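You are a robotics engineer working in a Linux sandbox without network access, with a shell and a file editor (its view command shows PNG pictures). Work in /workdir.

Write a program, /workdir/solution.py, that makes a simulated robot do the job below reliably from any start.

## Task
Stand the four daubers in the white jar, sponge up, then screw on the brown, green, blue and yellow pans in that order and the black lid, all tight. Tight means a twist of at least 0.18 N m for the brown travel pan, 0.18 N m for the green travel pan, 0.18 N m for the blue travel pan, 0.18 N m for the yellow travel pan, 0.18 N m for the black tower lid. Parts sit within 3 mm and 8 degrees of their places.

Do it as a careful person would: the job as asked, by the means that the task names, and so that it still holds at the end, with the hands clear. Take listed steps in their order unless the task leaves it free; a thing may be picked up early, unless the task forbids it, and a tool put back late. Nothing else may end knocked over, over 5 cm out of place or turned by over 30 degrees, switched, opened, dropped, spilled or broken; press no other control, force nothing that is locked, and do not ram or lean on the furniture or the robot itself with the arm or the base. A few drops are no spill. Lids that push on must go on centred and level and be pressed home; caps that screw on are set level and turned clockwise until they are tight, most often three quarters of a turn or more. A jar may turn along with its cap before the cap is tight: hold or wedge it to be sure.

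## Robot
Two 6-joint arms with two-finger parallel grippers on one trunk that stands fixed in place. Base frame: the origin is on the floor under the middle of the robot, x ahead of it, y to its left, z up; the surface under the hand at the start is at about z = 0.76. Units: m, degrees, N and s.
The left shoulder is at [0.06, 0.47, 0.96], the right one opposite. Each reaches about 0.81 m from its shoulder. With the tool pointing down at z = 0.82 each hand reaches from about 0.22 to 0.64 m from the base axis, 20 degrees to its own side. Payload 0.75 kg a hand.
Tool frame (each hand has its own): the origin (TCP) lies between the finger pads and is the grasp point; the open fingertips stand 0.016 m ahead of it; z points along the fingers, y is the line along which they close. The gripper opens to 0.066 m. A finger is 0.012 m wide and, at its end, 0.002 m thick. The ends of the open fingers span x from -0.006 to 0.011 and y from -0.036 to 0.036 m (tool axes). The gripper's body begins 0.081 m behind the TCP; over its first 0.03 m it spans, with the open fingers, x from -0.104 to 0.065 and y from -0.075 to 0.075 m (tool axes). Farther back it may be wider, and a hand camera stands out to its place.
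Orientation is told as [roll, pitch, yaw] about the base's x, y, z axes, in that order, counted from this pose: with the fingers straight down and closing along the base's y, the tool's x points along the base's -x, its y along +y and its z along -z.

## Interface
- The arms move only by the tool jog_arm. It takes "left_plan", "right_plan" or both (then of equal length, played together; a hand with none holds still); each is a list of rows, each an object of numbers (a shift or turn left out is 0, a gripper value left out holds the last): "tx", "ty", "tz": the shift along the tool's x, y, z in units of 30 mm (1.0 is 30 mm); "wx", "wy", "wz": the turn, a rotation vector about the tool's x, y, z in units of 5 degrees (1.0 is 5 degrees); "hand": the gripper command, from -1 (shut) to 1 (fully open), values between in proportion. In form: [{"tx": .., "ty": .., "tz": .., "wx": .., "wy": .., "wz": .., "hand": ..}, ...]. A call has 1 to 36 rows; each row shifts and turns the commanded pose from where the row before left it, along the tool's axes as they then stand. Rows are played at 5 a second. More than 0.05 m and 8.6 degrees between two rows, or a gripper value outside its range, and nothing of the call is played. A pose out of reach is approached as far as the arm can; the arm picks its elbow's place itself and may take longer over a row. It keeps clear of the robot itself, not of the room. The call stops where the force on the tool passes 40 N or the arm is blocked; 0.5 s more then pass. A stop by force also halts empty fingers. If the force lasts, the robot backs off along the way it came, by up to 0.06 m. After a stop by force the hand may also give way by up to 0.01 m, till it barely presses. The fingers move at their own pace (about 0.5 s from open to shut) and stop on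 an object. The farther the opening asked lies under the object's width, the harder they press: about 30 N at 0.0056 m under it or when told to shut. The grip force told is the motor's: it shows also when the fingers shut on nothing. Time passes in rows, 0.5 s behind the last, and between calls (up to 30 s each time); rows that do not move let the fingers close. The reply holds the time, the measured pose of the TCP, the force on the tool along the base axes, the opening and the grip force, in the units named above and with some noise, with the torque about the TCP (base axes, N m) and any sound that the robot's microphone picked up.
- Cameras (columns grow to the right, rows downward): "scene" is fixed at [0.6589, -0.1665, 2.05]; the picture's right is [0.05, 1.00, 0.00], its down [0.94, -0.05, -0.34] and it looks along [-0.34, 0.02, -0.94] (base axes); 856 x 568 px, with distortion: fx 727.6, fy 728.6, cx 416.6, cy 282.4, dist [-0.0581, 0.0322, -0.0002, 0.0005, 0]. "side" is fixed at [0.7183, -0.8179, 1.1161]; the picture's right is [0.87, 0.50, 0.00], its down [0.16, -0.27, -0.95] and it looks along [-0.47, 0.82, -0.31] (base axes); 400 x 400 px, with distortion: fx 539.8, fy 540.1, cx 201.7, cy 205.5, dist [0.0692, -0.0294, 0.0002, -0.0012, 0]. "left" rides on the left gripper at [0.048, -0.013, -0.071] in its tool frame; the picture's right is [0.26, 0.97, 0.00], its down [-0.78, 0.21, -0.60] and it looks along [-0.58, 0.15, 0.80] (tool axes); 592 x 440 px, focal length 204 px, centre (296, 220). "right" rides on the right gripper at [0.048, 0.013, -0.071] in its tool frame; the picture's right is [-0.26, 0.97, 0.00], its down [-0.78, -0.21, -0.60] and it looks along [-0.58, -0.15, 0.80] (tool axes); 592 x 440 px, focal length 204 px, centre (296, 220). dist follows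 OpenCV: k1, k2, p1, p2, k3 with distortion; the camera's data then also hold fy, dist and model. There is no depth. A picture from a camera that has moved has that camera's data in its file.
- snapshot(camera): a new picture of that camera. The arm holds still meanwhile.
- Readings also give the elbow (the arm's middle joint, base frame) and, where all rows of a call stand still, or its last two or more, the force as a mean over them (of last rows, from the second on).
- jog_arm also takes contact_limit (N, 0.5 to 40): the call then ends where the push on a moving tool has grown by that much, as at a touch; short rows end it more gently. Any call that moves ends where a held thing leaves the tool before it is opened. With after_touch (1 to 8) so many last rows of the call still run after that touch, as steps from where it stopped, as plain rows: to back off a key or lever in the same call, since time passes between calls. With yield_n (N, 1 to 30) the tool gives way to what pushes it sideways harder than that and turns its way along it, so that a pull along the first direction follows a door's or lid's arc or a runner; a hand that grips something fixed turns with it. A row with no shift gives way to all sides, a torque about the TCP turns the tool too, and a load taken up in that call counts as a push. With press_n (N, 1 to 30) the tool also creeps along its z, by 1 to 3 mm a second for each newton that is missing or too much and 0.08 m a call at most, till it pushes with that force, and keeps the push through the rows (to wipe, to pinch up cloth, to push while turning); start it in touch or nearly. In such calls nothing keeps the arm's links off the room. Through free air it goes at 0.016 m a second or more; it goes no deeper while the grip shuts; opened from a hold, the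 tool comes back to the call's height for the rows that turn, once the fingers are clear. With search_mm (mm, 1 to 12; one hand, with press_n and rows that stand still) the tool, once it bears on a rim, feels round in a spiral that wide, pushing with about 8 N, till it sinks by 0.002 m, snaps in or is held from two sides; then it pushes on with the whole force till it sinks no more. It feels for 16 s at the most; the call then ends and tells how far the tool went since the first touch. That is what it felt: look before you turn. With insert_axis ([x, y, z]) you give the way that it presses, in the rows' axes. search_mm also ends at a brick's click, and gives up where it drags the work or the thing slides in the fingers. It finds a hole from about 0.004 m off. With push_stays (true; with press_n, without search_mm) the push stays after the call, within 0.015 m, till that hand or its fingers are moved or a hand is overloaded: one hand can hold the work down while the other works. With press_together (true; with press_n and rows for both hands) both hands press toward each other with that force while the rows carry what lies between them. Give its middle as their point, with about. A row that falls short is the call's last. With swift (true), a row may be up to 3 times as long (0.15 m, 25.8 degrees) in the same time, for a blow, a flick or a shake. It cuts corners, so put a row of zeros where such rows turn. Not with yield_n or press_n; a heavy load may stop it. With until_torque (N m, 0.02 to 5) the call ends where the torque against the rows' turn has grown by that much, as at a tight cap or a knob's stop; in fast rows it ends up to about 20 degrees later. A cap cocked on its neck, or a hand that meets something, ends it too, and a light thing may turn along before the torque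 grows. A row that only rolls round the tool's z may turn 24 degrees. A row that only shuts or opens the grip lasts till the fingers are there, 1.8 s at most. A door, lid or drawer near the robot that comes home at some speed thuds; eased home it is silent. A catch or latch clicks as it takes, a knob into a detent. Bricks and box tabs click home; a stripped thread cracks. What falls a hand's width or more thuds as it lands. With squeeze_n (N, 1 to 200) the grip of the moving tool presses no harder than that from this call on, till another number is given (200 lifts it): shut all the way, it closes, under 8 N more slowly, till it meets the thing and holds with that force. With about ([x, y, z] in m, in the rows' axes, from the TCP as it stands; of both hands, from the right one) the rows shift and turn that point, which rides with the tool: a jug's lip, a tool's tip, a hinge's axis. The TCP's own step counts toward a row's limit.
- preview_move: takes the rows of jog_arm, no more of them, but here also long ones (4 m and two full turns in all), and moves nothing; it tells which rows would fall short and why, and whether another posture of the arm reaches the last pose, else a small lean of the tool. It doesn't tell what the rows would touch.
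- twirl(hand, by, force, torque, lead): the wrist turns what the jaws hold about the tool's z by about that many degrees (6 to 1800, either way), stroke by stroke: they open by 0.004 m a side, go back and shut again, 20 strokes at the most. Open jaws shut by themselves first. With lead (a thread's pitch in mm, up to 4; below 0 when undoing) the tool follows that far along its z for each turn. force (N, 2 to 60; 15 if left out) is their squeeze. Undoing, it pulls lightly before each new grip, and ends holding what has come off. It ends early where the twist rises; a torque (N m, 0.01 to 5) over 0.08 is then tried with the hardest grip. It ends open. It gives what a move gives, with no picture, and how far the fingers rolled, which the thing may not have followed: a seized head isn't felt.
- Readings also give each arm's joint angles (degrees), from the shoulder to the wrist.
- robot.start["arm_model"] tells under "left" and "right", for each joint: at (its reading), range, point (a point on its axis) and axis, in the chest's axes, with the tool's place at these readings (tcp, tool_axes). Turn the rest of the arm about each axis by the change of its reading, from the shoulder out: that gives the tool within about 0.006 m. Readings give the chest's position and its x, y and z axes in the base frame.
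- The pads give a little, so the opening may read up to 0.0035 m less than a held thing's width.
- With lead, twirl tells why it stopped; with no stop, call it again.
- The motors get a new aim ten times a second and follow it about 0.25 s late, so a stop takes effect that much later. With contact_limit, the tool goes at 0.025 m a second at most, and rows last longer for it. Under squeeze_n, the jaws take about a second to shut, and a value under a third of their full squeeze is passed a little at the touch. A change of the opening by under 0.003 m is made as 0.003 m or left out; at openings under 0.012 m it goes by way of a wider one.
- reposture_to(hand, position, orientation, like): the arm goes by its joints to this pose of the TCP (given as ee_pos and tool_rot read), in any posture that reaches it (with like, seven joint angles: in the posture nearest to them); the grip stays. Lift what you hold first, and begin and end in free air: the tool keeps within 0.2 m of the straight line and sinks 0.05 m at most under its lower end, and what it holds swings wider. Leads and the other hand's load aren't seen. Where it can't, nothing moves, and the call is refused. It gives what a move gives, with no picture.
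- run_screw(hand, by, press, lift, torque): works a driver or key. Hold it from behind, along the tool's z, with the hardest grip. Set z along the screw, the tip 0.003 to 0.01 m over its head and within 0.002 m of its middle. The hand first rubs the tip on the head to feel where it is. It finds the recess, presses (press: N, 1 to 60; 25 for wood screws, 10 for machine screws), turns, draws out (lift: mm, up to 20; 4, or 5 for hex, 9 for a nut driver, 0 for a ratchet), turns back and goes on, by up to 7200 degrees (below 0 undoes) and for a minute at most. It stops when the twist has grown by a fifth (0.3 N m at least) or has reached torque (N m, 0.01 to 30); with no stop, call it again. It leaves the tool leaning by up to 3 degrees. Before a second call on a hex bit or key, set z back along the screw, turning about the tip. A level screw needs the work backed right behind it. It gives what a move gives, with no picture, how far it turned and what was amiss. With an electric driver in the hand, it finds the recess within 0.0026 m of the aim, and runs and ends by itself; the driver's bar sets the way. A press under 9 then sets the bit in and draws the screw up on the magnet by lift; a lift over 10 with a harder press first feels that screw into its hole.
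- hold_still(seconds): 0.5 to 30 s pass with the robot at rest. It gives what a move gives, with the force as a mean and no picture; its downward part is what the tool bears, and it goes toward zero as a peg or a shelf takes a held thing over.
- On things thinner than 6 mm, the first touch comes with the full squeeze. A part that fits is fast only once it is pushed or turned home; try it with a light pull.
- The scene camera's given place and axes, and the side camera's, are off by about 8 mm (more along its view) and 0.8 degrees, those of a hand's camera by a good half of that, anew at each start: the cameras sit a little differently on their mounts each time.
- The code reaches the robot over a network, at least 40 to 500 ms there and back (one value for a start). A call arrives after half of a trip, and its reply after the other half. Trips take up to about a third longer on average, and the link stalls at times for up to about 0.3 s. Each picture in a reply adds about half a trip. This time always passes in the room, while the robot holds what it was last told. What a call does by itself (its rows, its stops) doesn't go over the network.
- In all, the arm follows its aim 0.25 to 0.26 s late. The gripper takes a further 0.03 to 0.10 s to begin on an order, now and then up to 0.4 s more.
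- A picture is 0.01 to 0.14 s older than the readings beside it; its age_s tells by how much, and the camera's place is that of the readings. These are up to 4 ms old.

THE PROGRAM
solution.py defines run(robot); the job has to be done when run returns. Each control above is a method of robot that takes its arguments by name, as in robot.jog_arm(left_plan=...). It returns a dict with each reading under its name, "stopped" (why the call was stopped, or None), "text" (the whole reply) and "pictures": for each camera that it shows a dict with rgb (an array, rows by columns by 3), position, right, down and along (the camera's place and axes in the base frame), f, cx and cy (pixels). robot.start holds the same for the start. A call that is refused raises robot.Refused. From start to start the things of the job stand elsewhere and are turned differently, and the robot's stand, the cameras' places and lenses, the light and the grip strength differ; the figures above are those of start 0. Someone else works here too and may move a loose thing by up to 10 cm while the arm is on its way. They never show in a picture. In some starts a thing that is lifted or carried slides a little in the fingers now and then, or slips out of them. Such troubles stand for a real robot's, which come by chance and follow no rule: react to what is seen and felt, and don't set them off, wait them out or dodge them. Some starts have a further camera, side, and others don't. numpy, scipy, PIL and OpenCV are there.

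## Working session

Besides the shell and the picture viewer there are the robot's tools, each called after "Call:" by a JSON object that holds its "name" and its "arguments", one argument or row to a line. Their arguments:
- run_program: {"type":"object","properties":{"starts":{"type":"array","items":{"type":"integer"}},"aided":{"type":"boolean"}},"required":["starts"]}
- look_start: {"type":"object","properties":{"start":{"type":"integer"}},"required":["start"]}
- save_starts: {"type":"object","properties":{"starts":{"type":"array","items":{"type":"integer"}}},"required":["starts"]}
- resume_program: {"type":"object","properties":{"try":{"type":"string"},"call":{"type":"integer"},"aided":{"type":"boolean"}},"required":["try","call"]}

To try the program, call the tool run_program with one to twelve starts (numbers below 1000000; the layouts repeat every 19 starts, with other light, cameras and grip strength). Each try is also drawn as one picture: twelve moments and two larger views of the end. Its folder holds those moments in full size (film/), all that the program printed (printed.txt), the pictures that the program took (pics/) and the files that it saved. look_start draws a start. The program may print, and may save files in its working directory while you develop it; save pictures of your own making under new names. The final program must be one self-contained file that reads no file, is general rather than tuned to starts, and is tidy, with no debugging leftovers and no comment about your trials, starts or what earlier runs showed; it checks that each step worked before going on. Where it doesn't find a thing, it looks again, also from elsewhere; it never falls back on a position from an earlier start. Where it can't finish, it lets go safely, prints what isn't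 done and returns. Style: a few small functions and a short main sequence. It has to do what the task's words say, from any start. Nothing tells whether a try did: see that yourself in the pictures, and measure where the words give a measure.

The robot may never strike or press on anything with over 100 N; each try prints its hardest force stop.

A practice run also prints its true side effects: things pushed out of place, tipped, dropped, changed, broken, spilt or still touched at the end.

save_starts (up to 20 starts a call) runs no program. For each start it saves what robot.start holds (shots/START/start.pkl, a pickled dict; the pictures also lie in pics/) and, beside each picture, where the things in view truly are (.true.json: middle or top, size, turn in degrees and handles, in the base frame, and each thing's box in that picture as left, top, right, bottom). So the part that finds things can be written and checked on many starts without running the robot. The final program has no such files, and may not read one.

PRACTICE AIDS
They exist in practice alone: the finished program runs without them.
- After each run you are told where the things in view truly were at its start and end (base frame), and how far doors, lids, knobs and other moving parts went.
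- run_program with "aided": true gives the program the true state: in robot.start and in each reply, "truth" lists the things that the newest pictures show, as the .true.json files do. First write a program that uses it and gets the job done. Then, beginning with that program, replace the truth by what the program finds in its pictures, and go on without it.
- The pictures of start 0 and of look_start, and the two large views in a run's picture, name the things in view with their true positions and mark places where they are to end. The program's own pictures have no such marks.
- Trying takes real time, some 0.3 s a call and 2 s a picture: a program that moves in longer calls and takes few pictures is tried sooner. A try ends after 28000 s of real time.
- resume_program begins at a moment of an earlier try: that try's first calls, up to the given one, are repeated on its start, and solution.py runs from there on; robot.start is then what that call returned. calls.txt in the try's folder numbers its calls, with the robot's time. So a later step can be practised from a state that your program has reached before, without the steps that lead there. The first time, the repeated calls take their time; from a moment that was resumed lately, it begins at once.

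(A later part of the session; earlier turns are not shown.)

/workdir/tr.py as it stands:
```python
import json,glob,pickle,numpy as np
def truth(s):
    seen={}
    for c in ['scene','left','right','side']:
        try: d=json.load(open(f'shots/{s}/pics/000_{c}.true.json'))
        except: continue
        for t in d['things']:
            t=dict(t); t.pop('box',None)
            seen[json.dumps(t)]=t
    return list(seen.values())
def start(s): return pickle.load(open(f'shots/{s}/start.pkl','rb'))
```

Call:
{"name": "look_start", "arguments": {
  "start": 3
}}

```text
t: 0.0
left_ee_pos: [0.3172, 0.1581, 1.0508]
left_tool_rot: [1.0, 0.8, -0.2]
left_contact_force: [0.3, 0.1, -0.4]
left_moment: [0.0, -0.04, -0.01]
left_gripper_width: 0.066
left_gripper_force: 0.0
left_joint angles: [50.5, 9.6, 0.0, 79.5, 0.0, 92.2, 50.3]
left_elbow: [0.129, 0.3861, 1.2459]
right_ee_pos: [0.2761, -0.0846, 1.0503]
right_tool_rot: [-1.0, 0.6, 0.2]
right_contact_force: [-0.6, -0.8, 0.4]
right_moment: [-0.02, 0.02, 0.0]
right_gripper_width: 0.066
right_gripper_force: 0.2
right_joint angles: [60.7, 17.5, 0.0, 68.3, 0.0, 95.4, 60.4]
right_elbow: [0.132, -0.3421, 1.228]
chest position: [-0.0001, -0.0001, 0.9599]
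chest axes: [[1.0, 0.0, 0.0], [0.0, 1.0, 0.0], [0.0, 0.0, 1.0]]
pictures: runs/002_start3/pics/000_scene.png, runs/002_start3/pics/000_right.png, runs/002_start3/pics/000_left.png, runs/002_start3/pics/000_side.png
```

View /workdir/runs/002_start3/pics/000_scene.png

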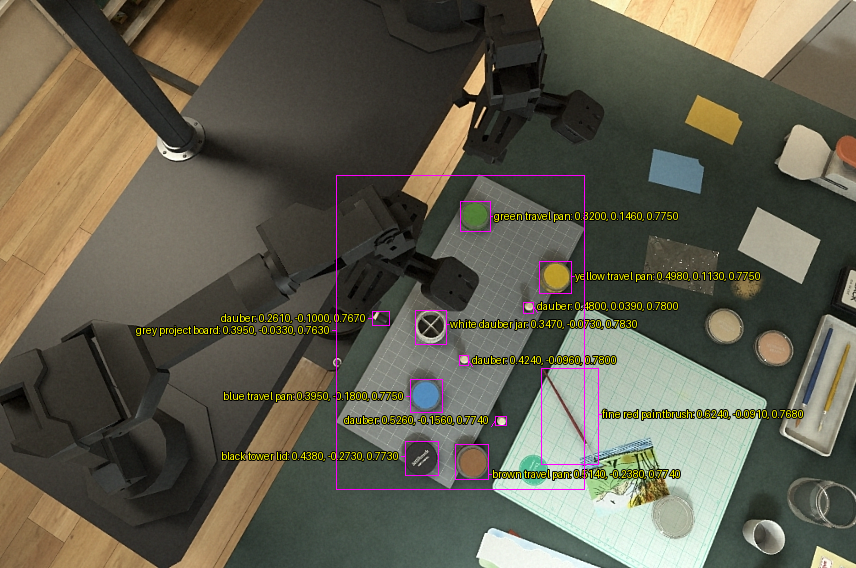

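```bash
cd /workdir; python3 -c "
from tr import *
import cv2
ims=[]
for s in range(19):
    d=start(s); im=d['pictures']['scene']['rgb']
    print(s,im.shape,d['pictures']['scene']['f'], {k:(v['rgb'].shape, v['f']) for k,v in d['pictures'].items() if k!='scene'})
    ims.append(cv2.resize(im,(600,400),interpolation=cv2.INTER_AREA))
ims.append(ims[0]*0)
for k in range(2):
    sub=ims[k*9:k*9+9]
    m=np.vstack([np.hstack(sub[i*3:i*3+3]) for i in range(3)])
    cv2.imwrite(f'/tmp/m{k}.png',m[:,:,::-1])
"
```

```text
0 (568, 856, 3) 727.6 {'right': ((440, 592, 3), 203.9), 'left': ((440, 592, 3), 203.9), 'side': ((400, 400, 3), 539.8)}
1 (568, 856, 3) 709.0 {'right': ((440, 592, 3), 203.9), 'left': ((440, 592, 3), 203.9), 'side': ((400, 400, 3), 489.0)}
2 (568, 856, 3) 727.6 {'right': ((440, 592, 3), 203.9), 'left': ((440, 592, 3), 203.9), 'side': ((400, 400, 3), 499.1)}
3 (568, 856, 3) 558.5 {'right': ((440, 592, 3), 203.9), 'left': ((440, 592, 3), 203.9), 'side': ((400, 400, 3), 431.9)}
4 (568, 856, 3) 727.6 {'right': ((440, 592, 3), 203.9), 'left': ((440, 592, 3), 203.9), 'side': ((400, 400, 3), 446.7)}
5 (568, 856, 3) 727.6 {'right': ((440, 592, 3), 203.9), 'left': ((440, 592, 3), 203.9), 'side': ((400, 400, 3), 415.6)}
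6 (568, 856, 3) 727.6 {'right': ((440, 592, 3), 203.9), 'left': ((440, 592, 3), 203.9), 'side': ((400, 400, 3), 479.3)}
7 (568, 856, 3) 727.6 {'right': ((440, 592, 3), 203.9), 'left': ((440, 592, 3), 203.9), 'side': ((400, 400, 3), 443.5)}
8 (568, 856, 3) 727.6 {'right': ((440, 592, 3), 203.9), 'left': ((440, 592, 3), 203.9), 'side': ((400, 400, 3), 480.5)}
9 (568, 856, 3) 554.9 {'right': ((440, 592, 3), 203.9), 'left': ((440, 592, 3), 203.9), 'side': ((400, 400, 3), 426.9)}
10 (568, 856, 3) 727.6 {'right': ((440, 592, 3), 203.9), 'left': ((440, 592, 3), 203.9), 'side': ((400, 400, 3), 406.9)}
11 (568, 856, 3) 727.6 {'right': ((440, 592, 3), 203.9), 'left': ((440, 592, 3), 203.9), 'side': ((400, 400, 3), 533.2)}
12 (568, 856, 3) 619.1 {'right': ((440, 592, 3), 203.9), 'left': ((440, 592, 3), 203.9), 'side': ((400, 400, 3), 418.8)}
13 (568, 856, 3) 727.6 {'right': ((440, 592, 3), 203.9), 'left': ((440, 592, 3), 203.9), 'side': ((400, 400, 3), 506.0)}
14 (568, 856, 3) 641.1 {'right': ((440, 592, 3), 203.9), 'left': ((440, 592, 3), 203.9), 'side': ((400, 400, 3), 429.6)}
15 (568, 856, 3) 727.6 {'right': ((440, 592, 3), 203.9), 'left': ((440, 592, 3), 203.9), 'side': ((400, 400, 3), 501.6)}
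16 (568, 856, 3) 680.9 {'right': ((440, 592, 3), 203.9), 'left': ((440, 592, 3), 203.9), 'side': ((400, 400, 3), 454.9)}
17 (568, 856, 3) 635.8 {'right': ((440, 592, 3), 203.9), 'left': ((440, 592, 3), 203.9), 'side': ((400, 400, 3), 458.4)}
18 (568, 856, 3) 727.6 {'right': ((440, 592, 3), 203.9), 'left': ((440, 592, 3), 203.9), 'side': ((400, 400, 3), 481.9)}
```

View /tmp/m0.png

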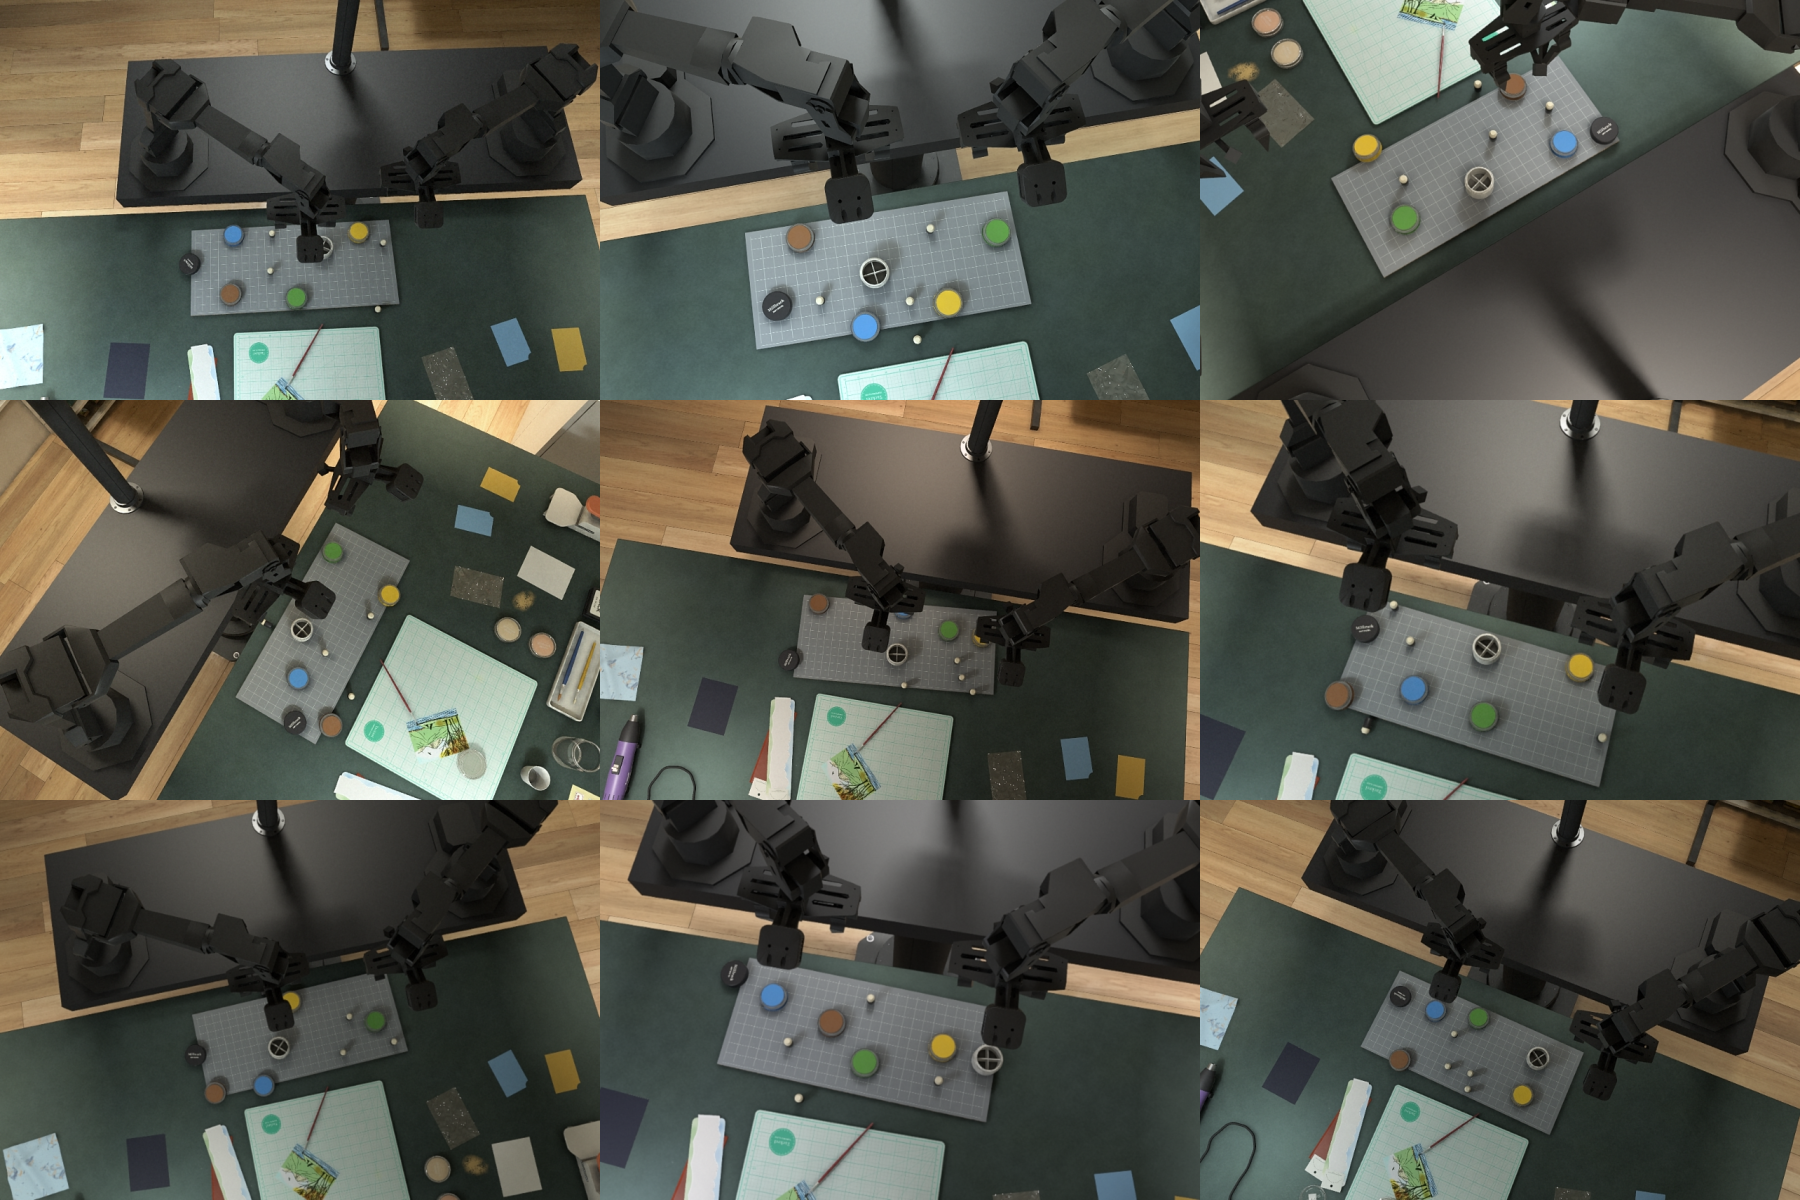

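View /tmp/m1.png

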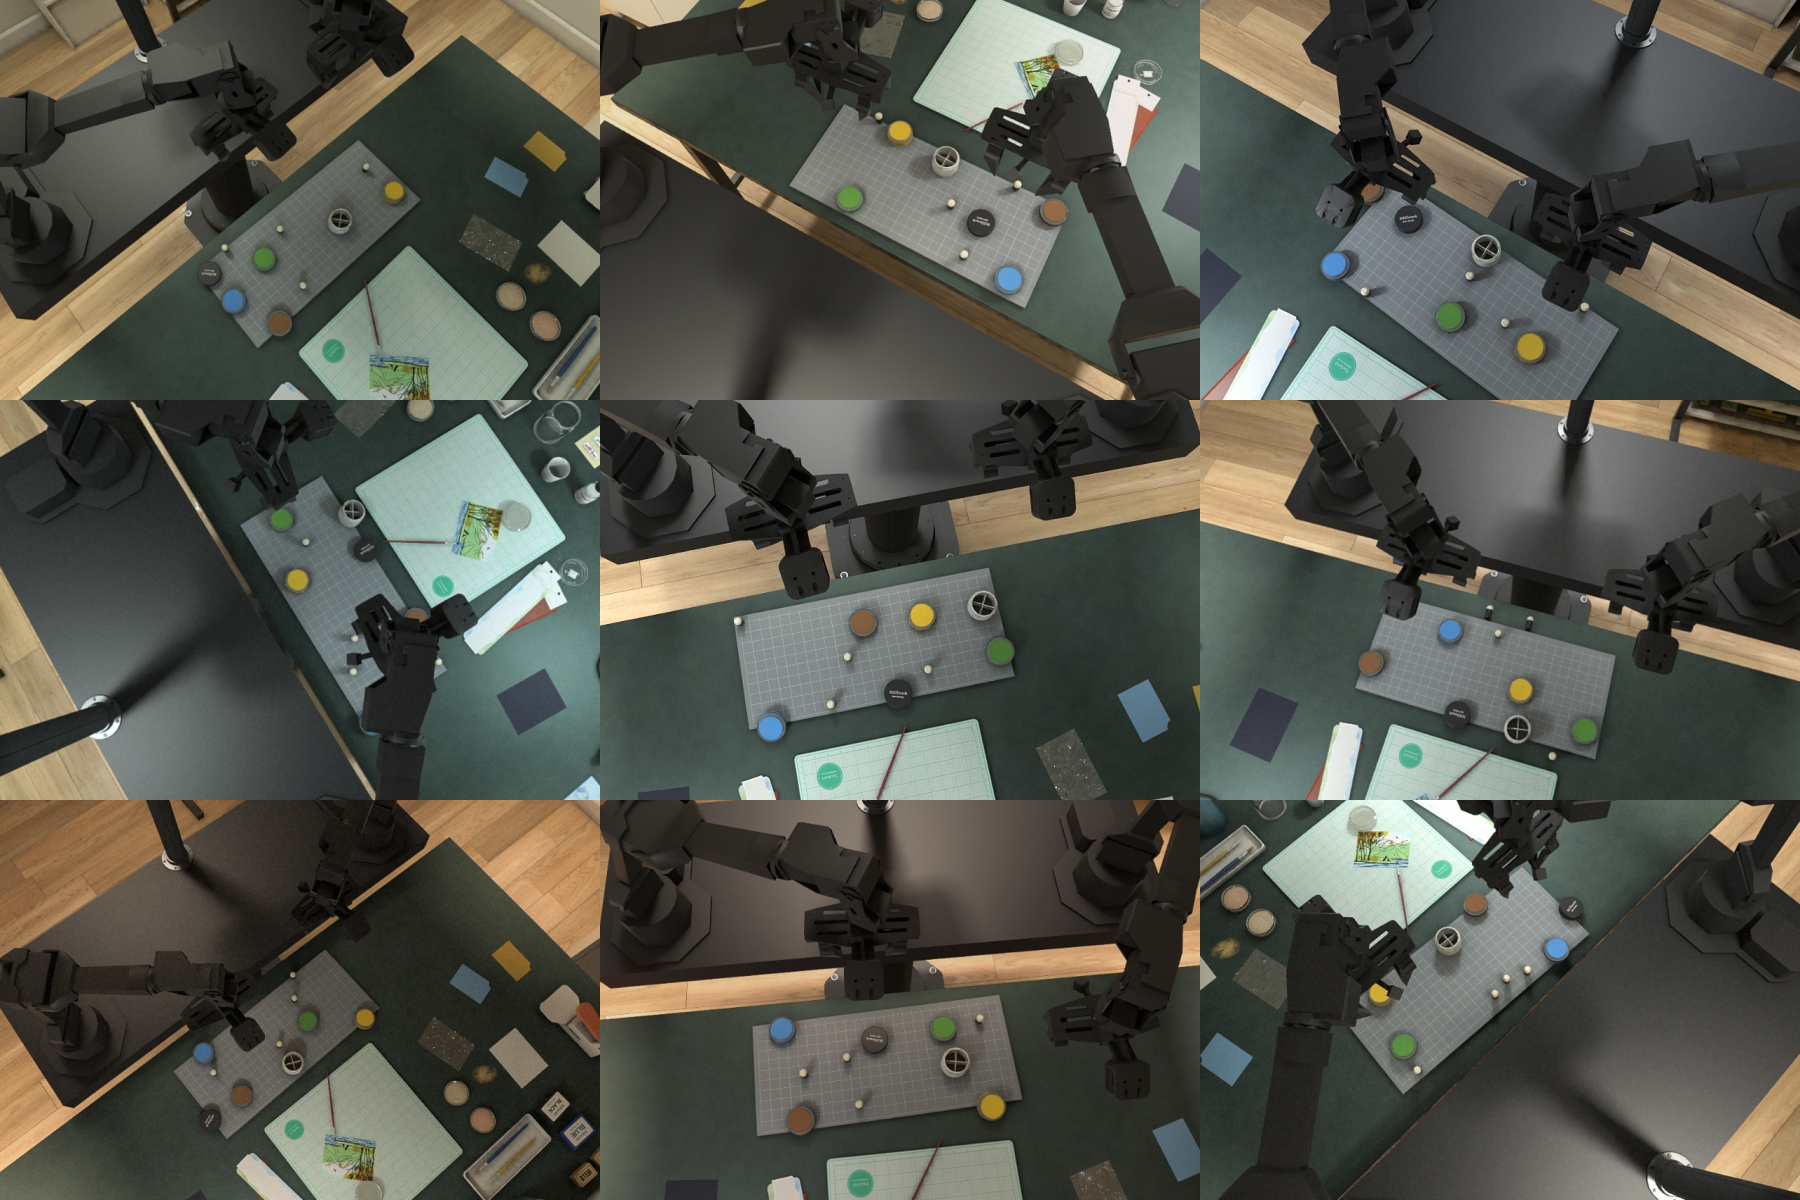

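```bash
cd /workdir; cat > solution.py <<'E'
import numpy as np, time, os, pickle
from scipy.spatial.transform import Rotation as Rot
R0=np.diag([-1.,1,-1])
def rpy(r): return Rot.from_euler('xyz',r,degrees=True).as_matrix()@R0
def pose(r,h): return np.array(r[h+'_ee_pos']), rpy(r[h+'_tool_rot'])
def rows(p,R,p2,R2,step=0.03,ang=7):
    rv=Rot.from_matrix(R.T@R2).as_rotvec()
    n=int(max(1,np.ceil(np.linalg.norm(p2-p)/step),np.ceil(np.degrees(np.linalg.norm(rv))/ang)))
    out=[]
    for i in range(n):
        Ri=R@Rot.from_rotvec(rv*i/n).as_matrix()
        t=Ri.T@(p2-p)/n/0.03; w=np.degrees(rv/n)/5
        out.append(dict(tx=t[0],ty=t[1],tz=t[2],wx=w[0],wy=w[1],wz=w[2]))
    return [{k:float(v) for k,v in o.items()} for o in out]
def run(robot):
    r=robot.start
    h='right'
    cp,cR=pose(r,h)
    def show(r,tag):
        p,R=pose(r,h)
        print(tag,'t',r['t'],'err mm',np.round((p-cp)*1000,1),'rot',np.round(np.degrees(Rot.from_matrix(R@cR.T).as_rotvec()),1),'F',r[h+'_contact_force'],'M',r[h+'_moment'],r['stopped'],list(r.get('pictures',{})))
    t0=time.time()
    r=robot.jog_arm(right_plan=[{}]); print(r['text']); print(r.keys()); show(r,'zero')
    for i in range(3):
        r=robot.jog_arm(right_plan=[{'tx':0}]); show(r,'zero')
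    def go(p,e,tag,snap=True):
        nonlocal cp,cR
        p=np.array(p,float);R=rpy(e)
        pl=rows(cp,cR,p,R)
        r=robot.jog_arm(right_plan=pl); cp,cR=p,R; show(r,tag)
        if snap:
            r=robot.snapshot(camera=h); show(r,'  snap')
        return r
    go([0.39,-0.112,0.92],[0,0,0],'over jar')
    go([0.39,-0.112,0.86],[0,0,0],'over jar')
    go([0.42,-0.112,0.83],[0,0,0],'over jar')
    for d in [1,1,1,1,1,1,-1,-1,-1,-1,-1,-1]:
        go(cp+[0.001*d,0,0],[0,0,0],'x step',False)
    for d in [1,1,1,1,-1,-1,-1,-1]:
        go(cp+[0,0.001*d,0],[0,0,0],'y step',False)
    for d in [1,1,1,1,1,1,-1,-1,-1,-1,-1,-1]:
        go(cp+[0,0,0.001*d],[0,0,0],'z step',False)
    go([0.302,-0.242,0.84],[0,0,0],'over brown')
    go([0.25,-0.242,0.83],[0,0,0],'over brown')
    go([0.40,-0.302,0.83],[0,0,0],'over lid')
    go([0.35,-0.2,0.90],[0,0,0],'up',False)
    r=robot.preview_move(right_plan=[{'ty':10}]); print(r['text']); print(r.keys())
    r=robot.hold_still(seconds=1); print(r['text'])
    print(time.time()-t0, os.getcwd())
E
```

```text
(no output)
```

Call:
{"name": "run_program", "arguments": {
  "starts": [1],
  "aided": true
}}

```text
start 1: the program crashed; ended at 7 s after 6 calls; force stops 0; side effects: none; picture: runs/003_start1/film.png
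truly, at the start (base frame, m): white dauber jar middle [0.393, -0.112, 0.783], turned 97.0 degrees; dauber middle [0.454, -0.057, 0.78], turned 176.0 degrees; dauber middle [0.425, -0.22, 0.78], turned 116.0 degrees; dauber middle [0.329, 0.005, 0.78], turned -98.0 degrees; dauber middle [0.524, -0.056, 0.774], turned -7.0 degrees; brown travel pan middle [0.302, -0.242, 0.775], turned -2.0 degrees; green travel pan middle [0.355, 0.13, 0.775], turned -60.0 degrees; blue travel pan middle [0.485, -0.145, 0.775], turned 173.0 degrees; yellow travel pan middle [0.469, 0.013, 0.775], turned 14.0 degrees; black tower lid middle [0.421, -0.302, 0.773], turned 116.0 degrees; grey project board middle [0.386, -0.09, 0.763], turned -91.0 degrees
truly, at the end (base frame, m): white dauber jar middle [0.393, -0.112, 0.783], turned 97.0 degrees; dauber middle [0.454, -0.057, 0.78], turned 176.0 degrees; dauber middle [0.425, -0.22, 0.78], turned 116.0 degrees; dauber middle [0.329, 0.005, 0.78], turned -98.0 degrees; dauber middle [0.524, -0.056, 0.774], turned -7.0 degrees; brown travel pan middle [0.302, -0.242, 0.775], turned -2.0 degrees; green travel pan middle [0.355, 0.13, 0.775], turned -60.0 degrees; blue travel pan middle [0.485, -0.145, 0.775], turned 173.0 degrees; yellow travel pan middle [0.469, 0.013, 0.775], turned 14.0 degrees; black tower lid middle [0.421, -0.302, 0.773], turned 116.0 degrees; grey project board middle [0.386, -0.09, 0.763], turned -91.0 degrees; fine red paintbrush middle [0.624, -0.041, 0.768], turned -33.0 degrees; landscape card middle [0.748, -0.088, 0.767], turned -136.0 degrees; glass craft mat middle [0.74, -0.033, 0.762], turned -90.0 degrees; red rubber stamp strip middle [0.727, -0.294, 0.762], turned -99.0 degrees; cloud stencil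 pack middle [0.722, -0.274, 0.764], turned -81.0 degrees
ce: [1.1, -1.54, 0.74]
left_moment: [0.03, 0.02, -0.02]
left_gripper_width: 0.066
left_gripper_force: 0.0
left_joint angles: [60.0, 13.3, 0.0, 72.6, 0.0, 95.4, 59.9]
left_elbow: [0.124, 0.36, 1.238]
right_ee_pos: [0.2594, -0.1274, 1.0819]
right_tool_rot: [-1.1, 0.6, 0.1]
right_contact_force: [-0.8, -1.5, -0.4]
right_mean force: [-0.44, -1.07, -0.8]
right_moment: [0.03, -0.01, 0.01]
right_gripper_width: 0.066
right_gripper_force: 0.0
right_joint angles: [59.8, 8.4, 0.0, 75.2, 0.0, 97.7, 59.6]
right_elbow: [0.1121, -0.381, 1.2481]
right joints allow a turn about the tool's z of: [110.0, -230.0]
chest position: [0.0, -0.0, 0.9601]
chest axes: [[1.0, 0.0, 0.0], [0.0, 1.0, 0.0], [0.0, 0.0, 1.0]]
dict_keys(['stopped', 'text', 't', 'left_ee_pos', 'left_tool_rot', 'left_contact_force', 'left_mean force', 'left_moment', 'left_gripper_width', 'left_gripper_force', 'left_joint angles', 'left_elbow', 'right_ee_pos', 'right_tool_rot', 'right_contact_force', 'right_mean force', 'right_moment', 'right_gripper_width', 'right_gripper_force', 'right_joint angles', 'right_elbow', "right joints allow a turn about the tool's z of", 'chest position', 'chest axes', 'truth', 'pictures'])
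zero t 0.9 err mm [-0.2 -0.4  0. ] rot [-0.1 -0.   0. ] F [-0.8, -1.5, -0.4] M [0.03, -0.01, 0.01] None []
zero t 1.9 err mm [-0.2 -0.4  0.1] rot [-0.1 -0.   0. ] F [-1.3, -1.5, -0.3] M [0.07, 0.0, 0.03] None []
zero t 3.0 err mm [-0.2 -0.4  0.1] rot [-0.1 -0.   0. ] F [-1.0, -1.3, -0.3] M [0.08, 0.02, -0.01] None []
zero t 4.0 err mm [-0.2 -0.4  0.1] rot [-0.1 -0.   0. ] F [-0.3, -0.9, -1.2] M [0.07, -0.02, 0.02] None []
over jar t 6.3 err mm [-1.4 -1.  -0.9] rot [-0.5  0.4 -0.1] F [-4.9, -5.1, -1.3] M [-0.07, 0.03, -0.03] None []
Traceback (most recent call last):
  File "solution.py", line 34, in run
    go([0.39,-0.112,0.92],[0,0,0],'over jar')
    ~~^^^^^^^^^^^^^^^^^^^^^^^^^^^^^^^^^^^^^^^
  File "solution.py", line 32, in go
    r=robot.snapshot(camera=h); show(r,'  snap')
                                ~~~~^^^^^^^^^^^^
  File "solution.py", line 20, in show
    p,R=pose(r,h)
        ~~~~^^^^^
  File "solution.py", line 5, in pose
    def pose(r,h): return np.array(r[h+'_ee_pos']), rpy(r[h+'_tool_rot'])
                                   ~^^^^^^^^^^^^^
KeyError: 'right_ee_pos'
```

```bash
cd /workdir; sed -i "s/r=robot.snapshot(camera=h); show(r,'  snap')/r=robot.snapshot(camera=h); print('   snap',r.get('t'),list(r.keys()) if tag=='over lid' else '', r['text'] if tag=='over lid' else '')/" solution.py; ls -R runs/003_start1 | head -30; cat runs/003_start1/calls.txt | cut -c1-200
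```

```text
runs/003_start1:
calls.txt
film
film.png
pics
printed.txt
solution.py

runs/003_start1/film:
00_0s.png
01_0s.png
02_0s.png
03_6s.png
04_6s.png
05_6s.png
06_6s.png
07_6s.png
08_6s.png
09_7s.png
10_7s.png
11_7s.png

runs/003_start1/pics:
000_left.json
000_left.png
000_right.json
000_right.png
000_scene.json
000_scene.png
000_side.json
1 0.9 s jog_arm
2 1.9 s jog_arm
3 3.0 s jog_arm
4 4.0 s jog_arm
5 6.3 s jog_arm
6 6.7 s snapshot
```

Call:
{"name": "run_program", "arguments": {
  "starts": [1],
  "aided": true
}}

```text
start 1: the program ran to its end; ended at 57 s after 51 calls; force stops 0; side effects: none; picture: runs/004_start1/film.png
truly, at the start (base frame, m): white dauber jar middle [0.393, -0.112, 0.783], turned 97.0 degrees; dauber middle [0.454, -0.057, 0.78], turned 176.0 degrees; dauber middle [0.425, -0.22, 0.78], turned 116.0 degrees; dauber middle [0.329, 0.005, 0.78], turned -98.0 degrees; dauber middle [0.524, -0.056, 0.774], turned -7.0 degrees; brown travel pan middle [0.302, -0.242, 0.775], turned -2.0 degrees; green travel pan middle [0.355, 0.13, 0.775], turned -60.0 degrees; blue travel pan middle [0.485, -0.145, 0.775], turned 173.0 degrees; yellow travel pan middle [0.469, 0.013, 0.775], turned 14.0 degrees; black tower lid middle [0.421, -0.302, 0.773], turned 116.0 degrees; grey project board middle [0.386, -0.09, 0.763], turned -91.0 degrees
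truly, at the end (base frame, m): white dauber jar middle [0.371, -0.171, 0.783], turned 97.0 degrees; dauber middle [0.454, -0.057, 0.78], turned 176.0 degrees; dauber middle [0.425, -0.22, 0.78], turned 116.0 degrees; dauber middle [0.329, 0.005, 0.78], turned -98.0 degrees; dauber middle [0.524, -0.056, 0.774], turned -7.0 degrees; brown travel pan middle [0.302, -0.242, 0.775], turned -2.0 degrees; green travel pan middle [0.355, 0.13, 0.775], turned -60.0 degrees; blue travel pan middle [0.485, -0.145, 0.775], turned 173.0 degrees; yellow travel pan middle [0.469, 0.013, 0.775], turned 14.0 degrees; black tower lid middle [0.421, -0.302, 0.773], turned 116.0 degrees; grey project board middle [0.386, -0.09, 0.763], turned -91.0 degrees; fine red paintbrush middle [0.624, -0.041, 0.768], turned -33.0 degrees; red rubber stamp strip middle [0.727, -0.294, 0.762], turned -99.0 degrees; cloud stencil pack middle [0.722, -0.274, 0.764], turned -81.0 degrees; navy card middle [0.64, -0.47, 0.76], turned -4.0 degrees; landscape card middle [0.748, -0.088, 0.767], turned -136.0 degrees
[1.5, 0.6, -1.3] M [0.04, -0.03, -0.02] None []
z step t 38.0 err mm [-1.2  0.6 -8. ] rot [-0.6  0.7  0. ] F [1.1, 1.4, -2.5] M [0.06, -0.08, -0.03] None []
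z step t 39.1 err mm [-1.4  0.5 -8.7] rot [-0.6  0.7  0. ] F [2.7, 3.0, -2.1] M [0.03, -0.07, -0.01] None []
z step t 40.2 err mm [-1.5  0.5 -7.6] rot [-0.6  0.7  0. ] F [3.6, 2.5, -1.5] M [0.01, -0.03, 0.0] None []
z step t 41.3 err mm [-1.5  0.5 -6.4] rot [-0.6  0.7  0. ] F [2.4, 2.3, -1.9] M [0.01, -0.05, -0.04] None []
z step t 42.5 err mm [-1.4  0.5 -5.3] rot [-0.6  0.7  0. ] F [2.7, 2.5, -1.3] M [-0.05, 0.0, 0.0] None []
z step t 43.6 err mm [-0.9  0.9 -4. ] rot [-0.4  0.5  0. ] F [1.6, 2.2, -1.2] M [-0.06, 0.01, 0.0] None []
z step t 44.7 err mm [-0.4  1.4 -3. ] rot [-0.3  0.4  0. ] F [3.5, 4.0, -1.0] M [-0.02, 0.04, -0.01] None []
z step t 45.7 err mm [-0.4  1.4 -2. ] rot [-0.2  0.4  0. ] F [1.8, 2.0, -0.6] M [-0.04, 0.02, -0.01] None []
over brown t 47.9 err mm [ 0.2  4.  -0.7] rot [-0.1  0.3  0.1] F [2.8, 3.0, -1.5] M [-0.03, 0.03, -0.02] None []
   snap None  
over brown t 49.8 err mm [2.7 1.6 0.7] rot [-0.1  0.2  0.1] F [3.5, 2.9, -2.2] M [-0.02, 0.06, -0.01] None []
   snap None  
over lid t 52.4 err mm [-4.3  1.3  2. ] rot [ 0.3  0.3 -0. ] F [-4.5, -1.7, -0.2] M [0.01, -0.08, -0.05] None []
   snap None ['stopped', 'text', 'taken', 'truth', 'pictures'] taken
up t 54.9 err mm [-1.8 -2.8 -7.4] rot [-0.6  1.1  0.2] F [-1.0, -0.7, -3.9] M [0.04, -0.04, 0.01] None []
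right hand would fall short: row 1 (row 1: the arm is stretched; short by 0.061 m and 0.0 degrees; no clear posture reaches the last pose from here)
dict_keys(['stopped', 'text', 'right hand would fall short', 'truth', 'pictures'])
t: 57.1
left_ee_pos: [0.2703, 0.1048, 1.0601]
left_tool_rot: [1.1, 0.6, -0.1]
left_contact_force: [-0.4, -0.1, -0.1]
left_mean force: [0.03, -0.43, -0.18]
left_moment: [-0.02, 0.01, -0.02]
left_gripper_width: 0.066
left_gripper_force: 0.1
left_joint angles: [60.1, 13.2, 0.0, 72.7, 0.0, 95.3, 59.9]
left_elbow: [0.1231, 0.36, 1.2379]
right_ee_pos: [0.3488, -0.2026, 0.8934]
right_tool_rot: [-0.6, 1.0, 0.1]
right_contact_force: [-0.2, -0.1, -2.4]
right_mean force: [0.28, -0.15, -2.99]
right_moment: [0.06, -0.02, 0.02]
right_gripper_width: 0.066
right_gripper_force: 0.0
right_joint angles: [42.7, 14.6, 0.0, 103.6, 0.3, 62.9, 42.3]
right_elbow: [0.1581, -0.38, 1.2352]
chest position: [0.0, -0.0, 0.9601]
chest axes: [[1.0, 0.0, 0.0], [0.0, 1.0, 0.0], [0.0, 0.0, 1.0]]
48.66209101676941 /workdir/runs/004_start1
```

```bash
cd /workdir/runs/004_start1; sed -n '24,75p' printed.txt | cut -c1-130; ls pics; cat pics/006*.json
```

```text
zero t 0.9 err mm [-0.2 -0.4  0. ] rot [-0.1 -0.   0. ] F [-0.8, -1.5, -0.4] M [0.03, -0.01, 0.01] None []
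zero t 1.9 err mm [-0.2 -0.4  0.1] rot [-0.1 -0.   0. ] F [-1.3, -1.5, -0.3] M [0.07, 0.0, 0.03] None []
zero t 3.0 err mm [-0.2 -0.4  0.1] rot [-0.1 -0.   0. ] F [-1.0, -1.3, -0.3] M [0.08, 0.02, -0.01] None []
zero t 4.0 err mm [-0.2 -0.4  0.1] rot [-0.1 -0.   0. ] F [-0.3, -0.9, -1.2] M [0.07, -0.02, 0.02] None []
over jar t 6.3 err mm [-1.5 -0.8 -1. ] rot [-0.4  0.4 -0.1] F [-4.9, -5.1, -1.4] M [-0.07, 0.03, -0.03] None []
   snap None  
over jar t 8.3 err mm [1.2 2.3 5.9] rot [ 0.3 -0.3  0. ] F [1.2, 0.4, 1.9] M [-0.06, -0.01, 0.02] None []
   snap None  
over jar t 10.3 err mm [-2.9  1.2  0.7] rot [-0.3  0.3  0. ] F [-3.9, -4.2, 0.1] M [-0.05, 0.03, -0.05] None []
   snap None  
x step t 11.9 err mm [-2.8  1.7  0.5] rot [-0.2  0.2  0.1] F [-5.0, -4.6, 1.2] M [0.04, -0.02, -0.03] None []
x step t 13.0 err mm [-2.4  1.7  1.2] rot [-0.1  0.2  0.1] F [-4.4, -4.0, 1.3] M [0.01, -0.09, -0.02] None []
x step t 14.0 err mm [-2.9  1.5  0.8] rot [-0.1  0.2  0.1] F [-5.3, -5.3, 0.3] M [0.07, -0.04, -0.05] None []
x step t 15.1 err mm [-2.3  1.1  0.7] rot [-0.1  0.2  0.1] F [-5.6, -4.4, 0.8] M [0.06, -0.06, 0.01] None []
x step t 16.2 err mm [-2.7  1.6  0.5] rot [-0.1  0.2  0.1] F [-4.9, -4.4, 0.9] M [0.01, -0.04, -0.05] None []
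x step t 17.3 err mm [-3.3  1.5  0.4] rot [-0.1  0.2  0.1] F [-5.0, -5.0, 0.4] M [0.04, -0.08, -0.06] None []
x step t 18.3 err mm [-1.9  1.8  0.5] rot [-0.1  0.2  0.1] F [-3.4, -3.7, 0.8] M [-0.03, -0.01, -0.01] None []
x step t 19.4 err mm [-0.8  1.9  0.5] rot [-0.1  0.2  0.1] F [-2.3, -2.0, 0.0] M [-0.06, 0.04, 0.01] None []
x step t 20.4 err mm [0.3 2.  0.5] rot [-0.1  0.2  0.1] F [-1.2, -0.8, 0.9] M [-0.06, 0.02, 0.01] None []
x step t 21.6 err mm [1.5 2.1 0.4] rot [-0.   0.1  0.1] F [0.6, -0.9, 0.9] M [-0.05, 0.0, 0.02] None []
x step t 22.7 err mm [ 2.4  1.6 -0.5] rot [-0.   0.1  0.1] F [2.0, 2.4, 0.7] M [-0.07, 0.05, 0.04] None []
x step t 23.8 err mm [ 2.3  0.8 -2. ] rot [-0.1  0.2  0.1] F [2.9, 3.4, 0.0] M [-0.09, 0.05, 0.02] None []
y step t 24.9 err mm [ 2.1 -0.3 -2.1] rot [-0.2  0.3  0.1] F [0.9, 0.2, -0.9] M [0.02, -0.05, 0.02] None []
y step t 26.0 err mm [ 1.5 -1.7 -2.2] rot [-0.3  0.4  0. ] F [-3.4, -2.7, 0.2] M [0.01, -0.01, 0.06] None []
y step t 27.1 err mm [ 0.7 -1.6 -2. ] rot [-0.3  0.4  0. ] F [-3.4, -4.2, -0.1] M [0.03, -0.05, 0.08] None []
y step t 28.2 err mm [ 0.2 -2.  -1.6] rot [-0.3  0.4  0. ] F [-3.2, -3.6, -0.9] M [0.02, -0.01, 0.06] None []
y step t 29.3 err mm [ 0.3 -0.8 -1.5] rot [-0.3  0.4  0. ] F [-0.8, -2.1, 0.4] M [-0.08, 0.02, 0.02] None []
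y step t 30.4 err mm [ 0.5  0.5 -1.4] rot [-0.2  0.3  0. ] F [0.1, 0.8, 0.8] M [-0.05, 0.0, 0.03] None []
y step t 31.5 err mm [ 0.8  1.6 -1.6] rot [-0.2  0.3  0. ] F [1.1, 1.0, -0.5] M [-0.07, 0.06, -0.03] None []
y step t 32.5 err mm [-0.2  1.8 -3.2] rot [-0.2  0.4  0. ] F [3.5, 4.5, -0.2] M [-0.01, 0.05, 0.0] None []
z step t 33.7 err mm [-0.5  1.5 -4.2] rot [-0.3  0.4  0. ] F [1.2, 1.8, -1.0] M [0.03, -0.05, 0.0] None []
z step t 34.8 err mm [-0.7  1.1 -5.4] rot [-0.4  0.5  0. ] F [-0.1, 0.4, -0.6] M [-0.01, -0.06, -0.04] None []
z step t 35.8 err mm [-0.8  1.  -6.3] rot [-0.5  0.6  0. ] F [1.0, 2.3, -1.2] M [0.06, -0.1, -0.04] None []
z step t 36.9 err mm [-1.2  0.6 -7.1] rot [-0.6  0.7  0. ] F [1.5, 0.6, -1.3] M [0.04, -0.03, -0.02] None []
z step t 38.0 err mm [-1.2  0.6 -8. ] rot [-0.6  0.7  0. ] F [1.1, 1.4, -2.5] M [0.06, -0.08, -0.03] None []
z step t 39.1 err mm [-1.4  0.5 -8.7] rot [-0.6  0.7  0. ] F [2.7, 3.0, -2.1] M [0.03, -0.07, -0.01] None []
z step t 40.2 err mm [-1.5  0.5 -7.6] rot [-0.6  0.7  0. ] F [3.6, 2.5, -1.5] M [0.01, -0.03, 0.0] None []
z step t 41.3 err mm [-1.5  0.5 -6.4] rot [-0.6  0.7  0. ] F [2.4, 2.3, -1.9] M [0.01, -0.05, -0.04] None []
z step t 42.5 err mm [-1.4  0.5 -5.3] rot [-0.6  0.7  0. ] F [2.7, 2.5, -1.3] M [-0.05, 0.0, 0.0] None []
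z step t 43.6 err mm [-0.9  0.9 -4. ] rot [-0.4  0.5  0. ] F [1.6, 2.2, -1.2] M [-0.06, 0.01, 0.0] None []
z step t 44.7 err mm [-0.4  1.4 -3. ] rot [-0.3  0.4  0. ] F [3.5, 4.0, -1.0] M [-0.02, 0.04, -0.01] None []
z step t 45.7 err mm [-0.4  1.4 -2. ] rot [-0.2  0.4  0. ] F [1.8, 2.0, -0.6] M [-0.04, 0.02, -0.01] None []
over brown t 47.9 err mm [ 0.2  4.  -0.7] rot [-0.1  0.3  0.1] F [2.8, 3.0, -1.5] M [-0.03, 0.03, -0.02] None []
   snap None  
over brown t 49.8 err mm [2.7 1.6 0.7] rot [-0.1  0.2  0.1] F [3.5, 2.9, -2.2] M [-0.02, 0.06, -0.01] None []
   snap None  
over lid t 52.4 err mm [-4.3  1.3  2. ] rot [ 0.3  0.3 -0. ] F [-4.5, -1.7, -0.2] M [0.01, -0.08, -0.05] None []
   snap None ['stopped', 'text', 'taken', 'truth', 'pictures'] taken
up t 54.9 err mm [-1.8 -2.8 -7.4] rot [-0.6  1.1  0.2] F [-1.0, -0.7, -3.9] M [0.04, -0.04, 0.01] None []
right hand would fall short: row 1 (row 1: the arm is stretched; short by 0.061 m and 0.0 degrees; no clear posture reaches the la
dict_keys(['stopped', 'text', 'right hand would fall short', 'truth', 'pictures'])
t: 57.1
000_left.json
000_left.png
000_right.json
000_right.png
000_scene.json
000_scene.png
000_side.json
000_side.png
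007_right.json
007_right.png
009_right.json
009_right.png
011_right.json
011_right.png
052_right.json
052_right.png
055_right.json
055_right.png
057_right.json
057_right.pngcat: 'pics/006*.json': No such file or directory
```

View /workdir/runs/004_start1/film.png

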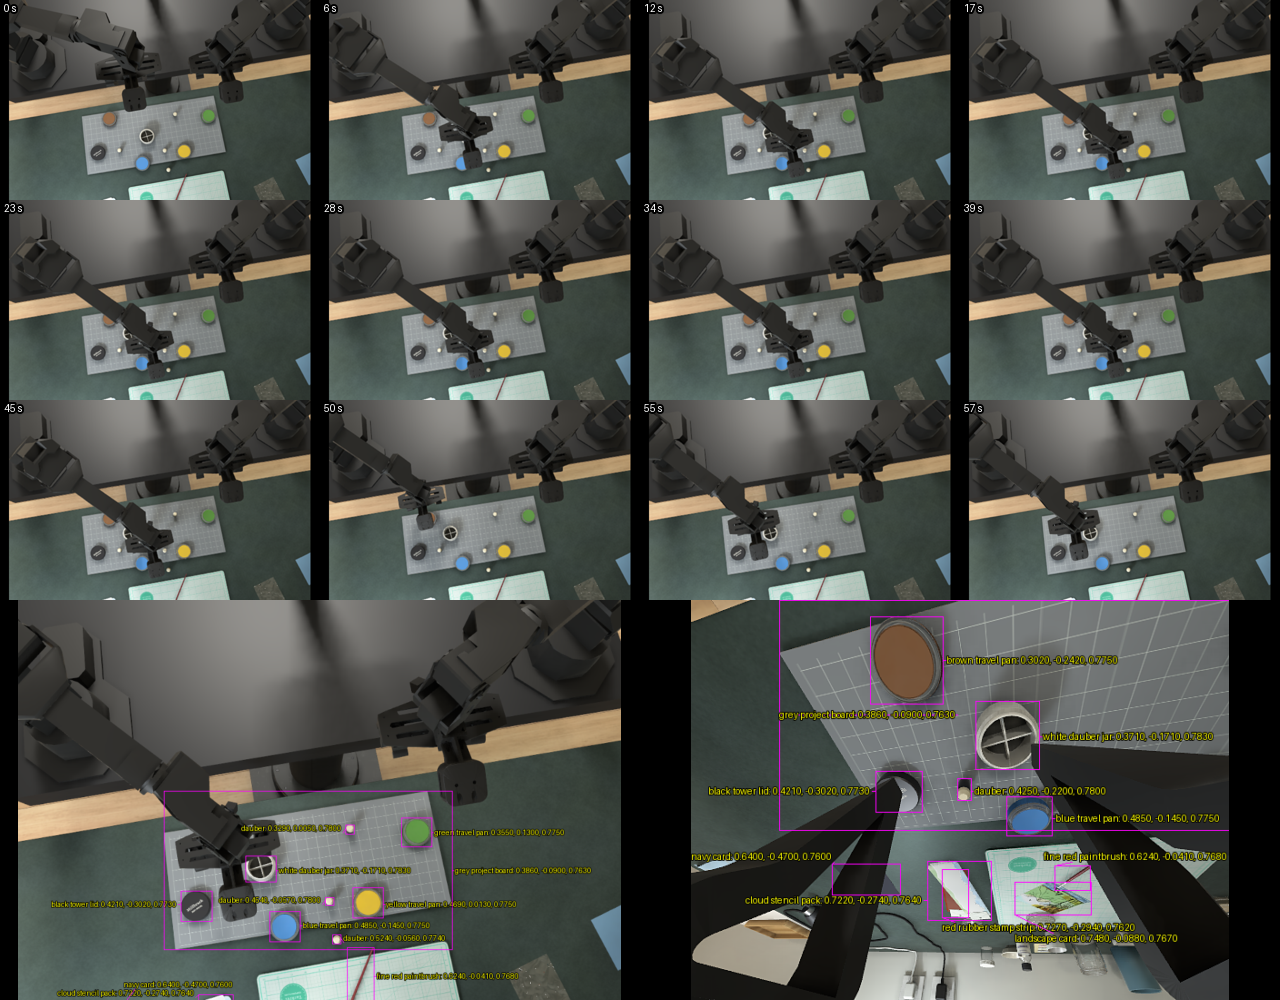

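```bash
cd /workdir/runs/004_start1/pics; python3 -c "
import cv2,numpy as np
ims=[cv2.resize(cv2.imread(f'{n}_right.png'),None,fx=1.5,fy=1.5,interpolation=cv2.INTER_CUBIC) for n in ['009','052','055','057']]
cv2.imwrite('/tmp/a.png',np.vstack([np.hstack(ims[:2]),np.hstack(ims[2:])]))"
```

```text
(no output)
```

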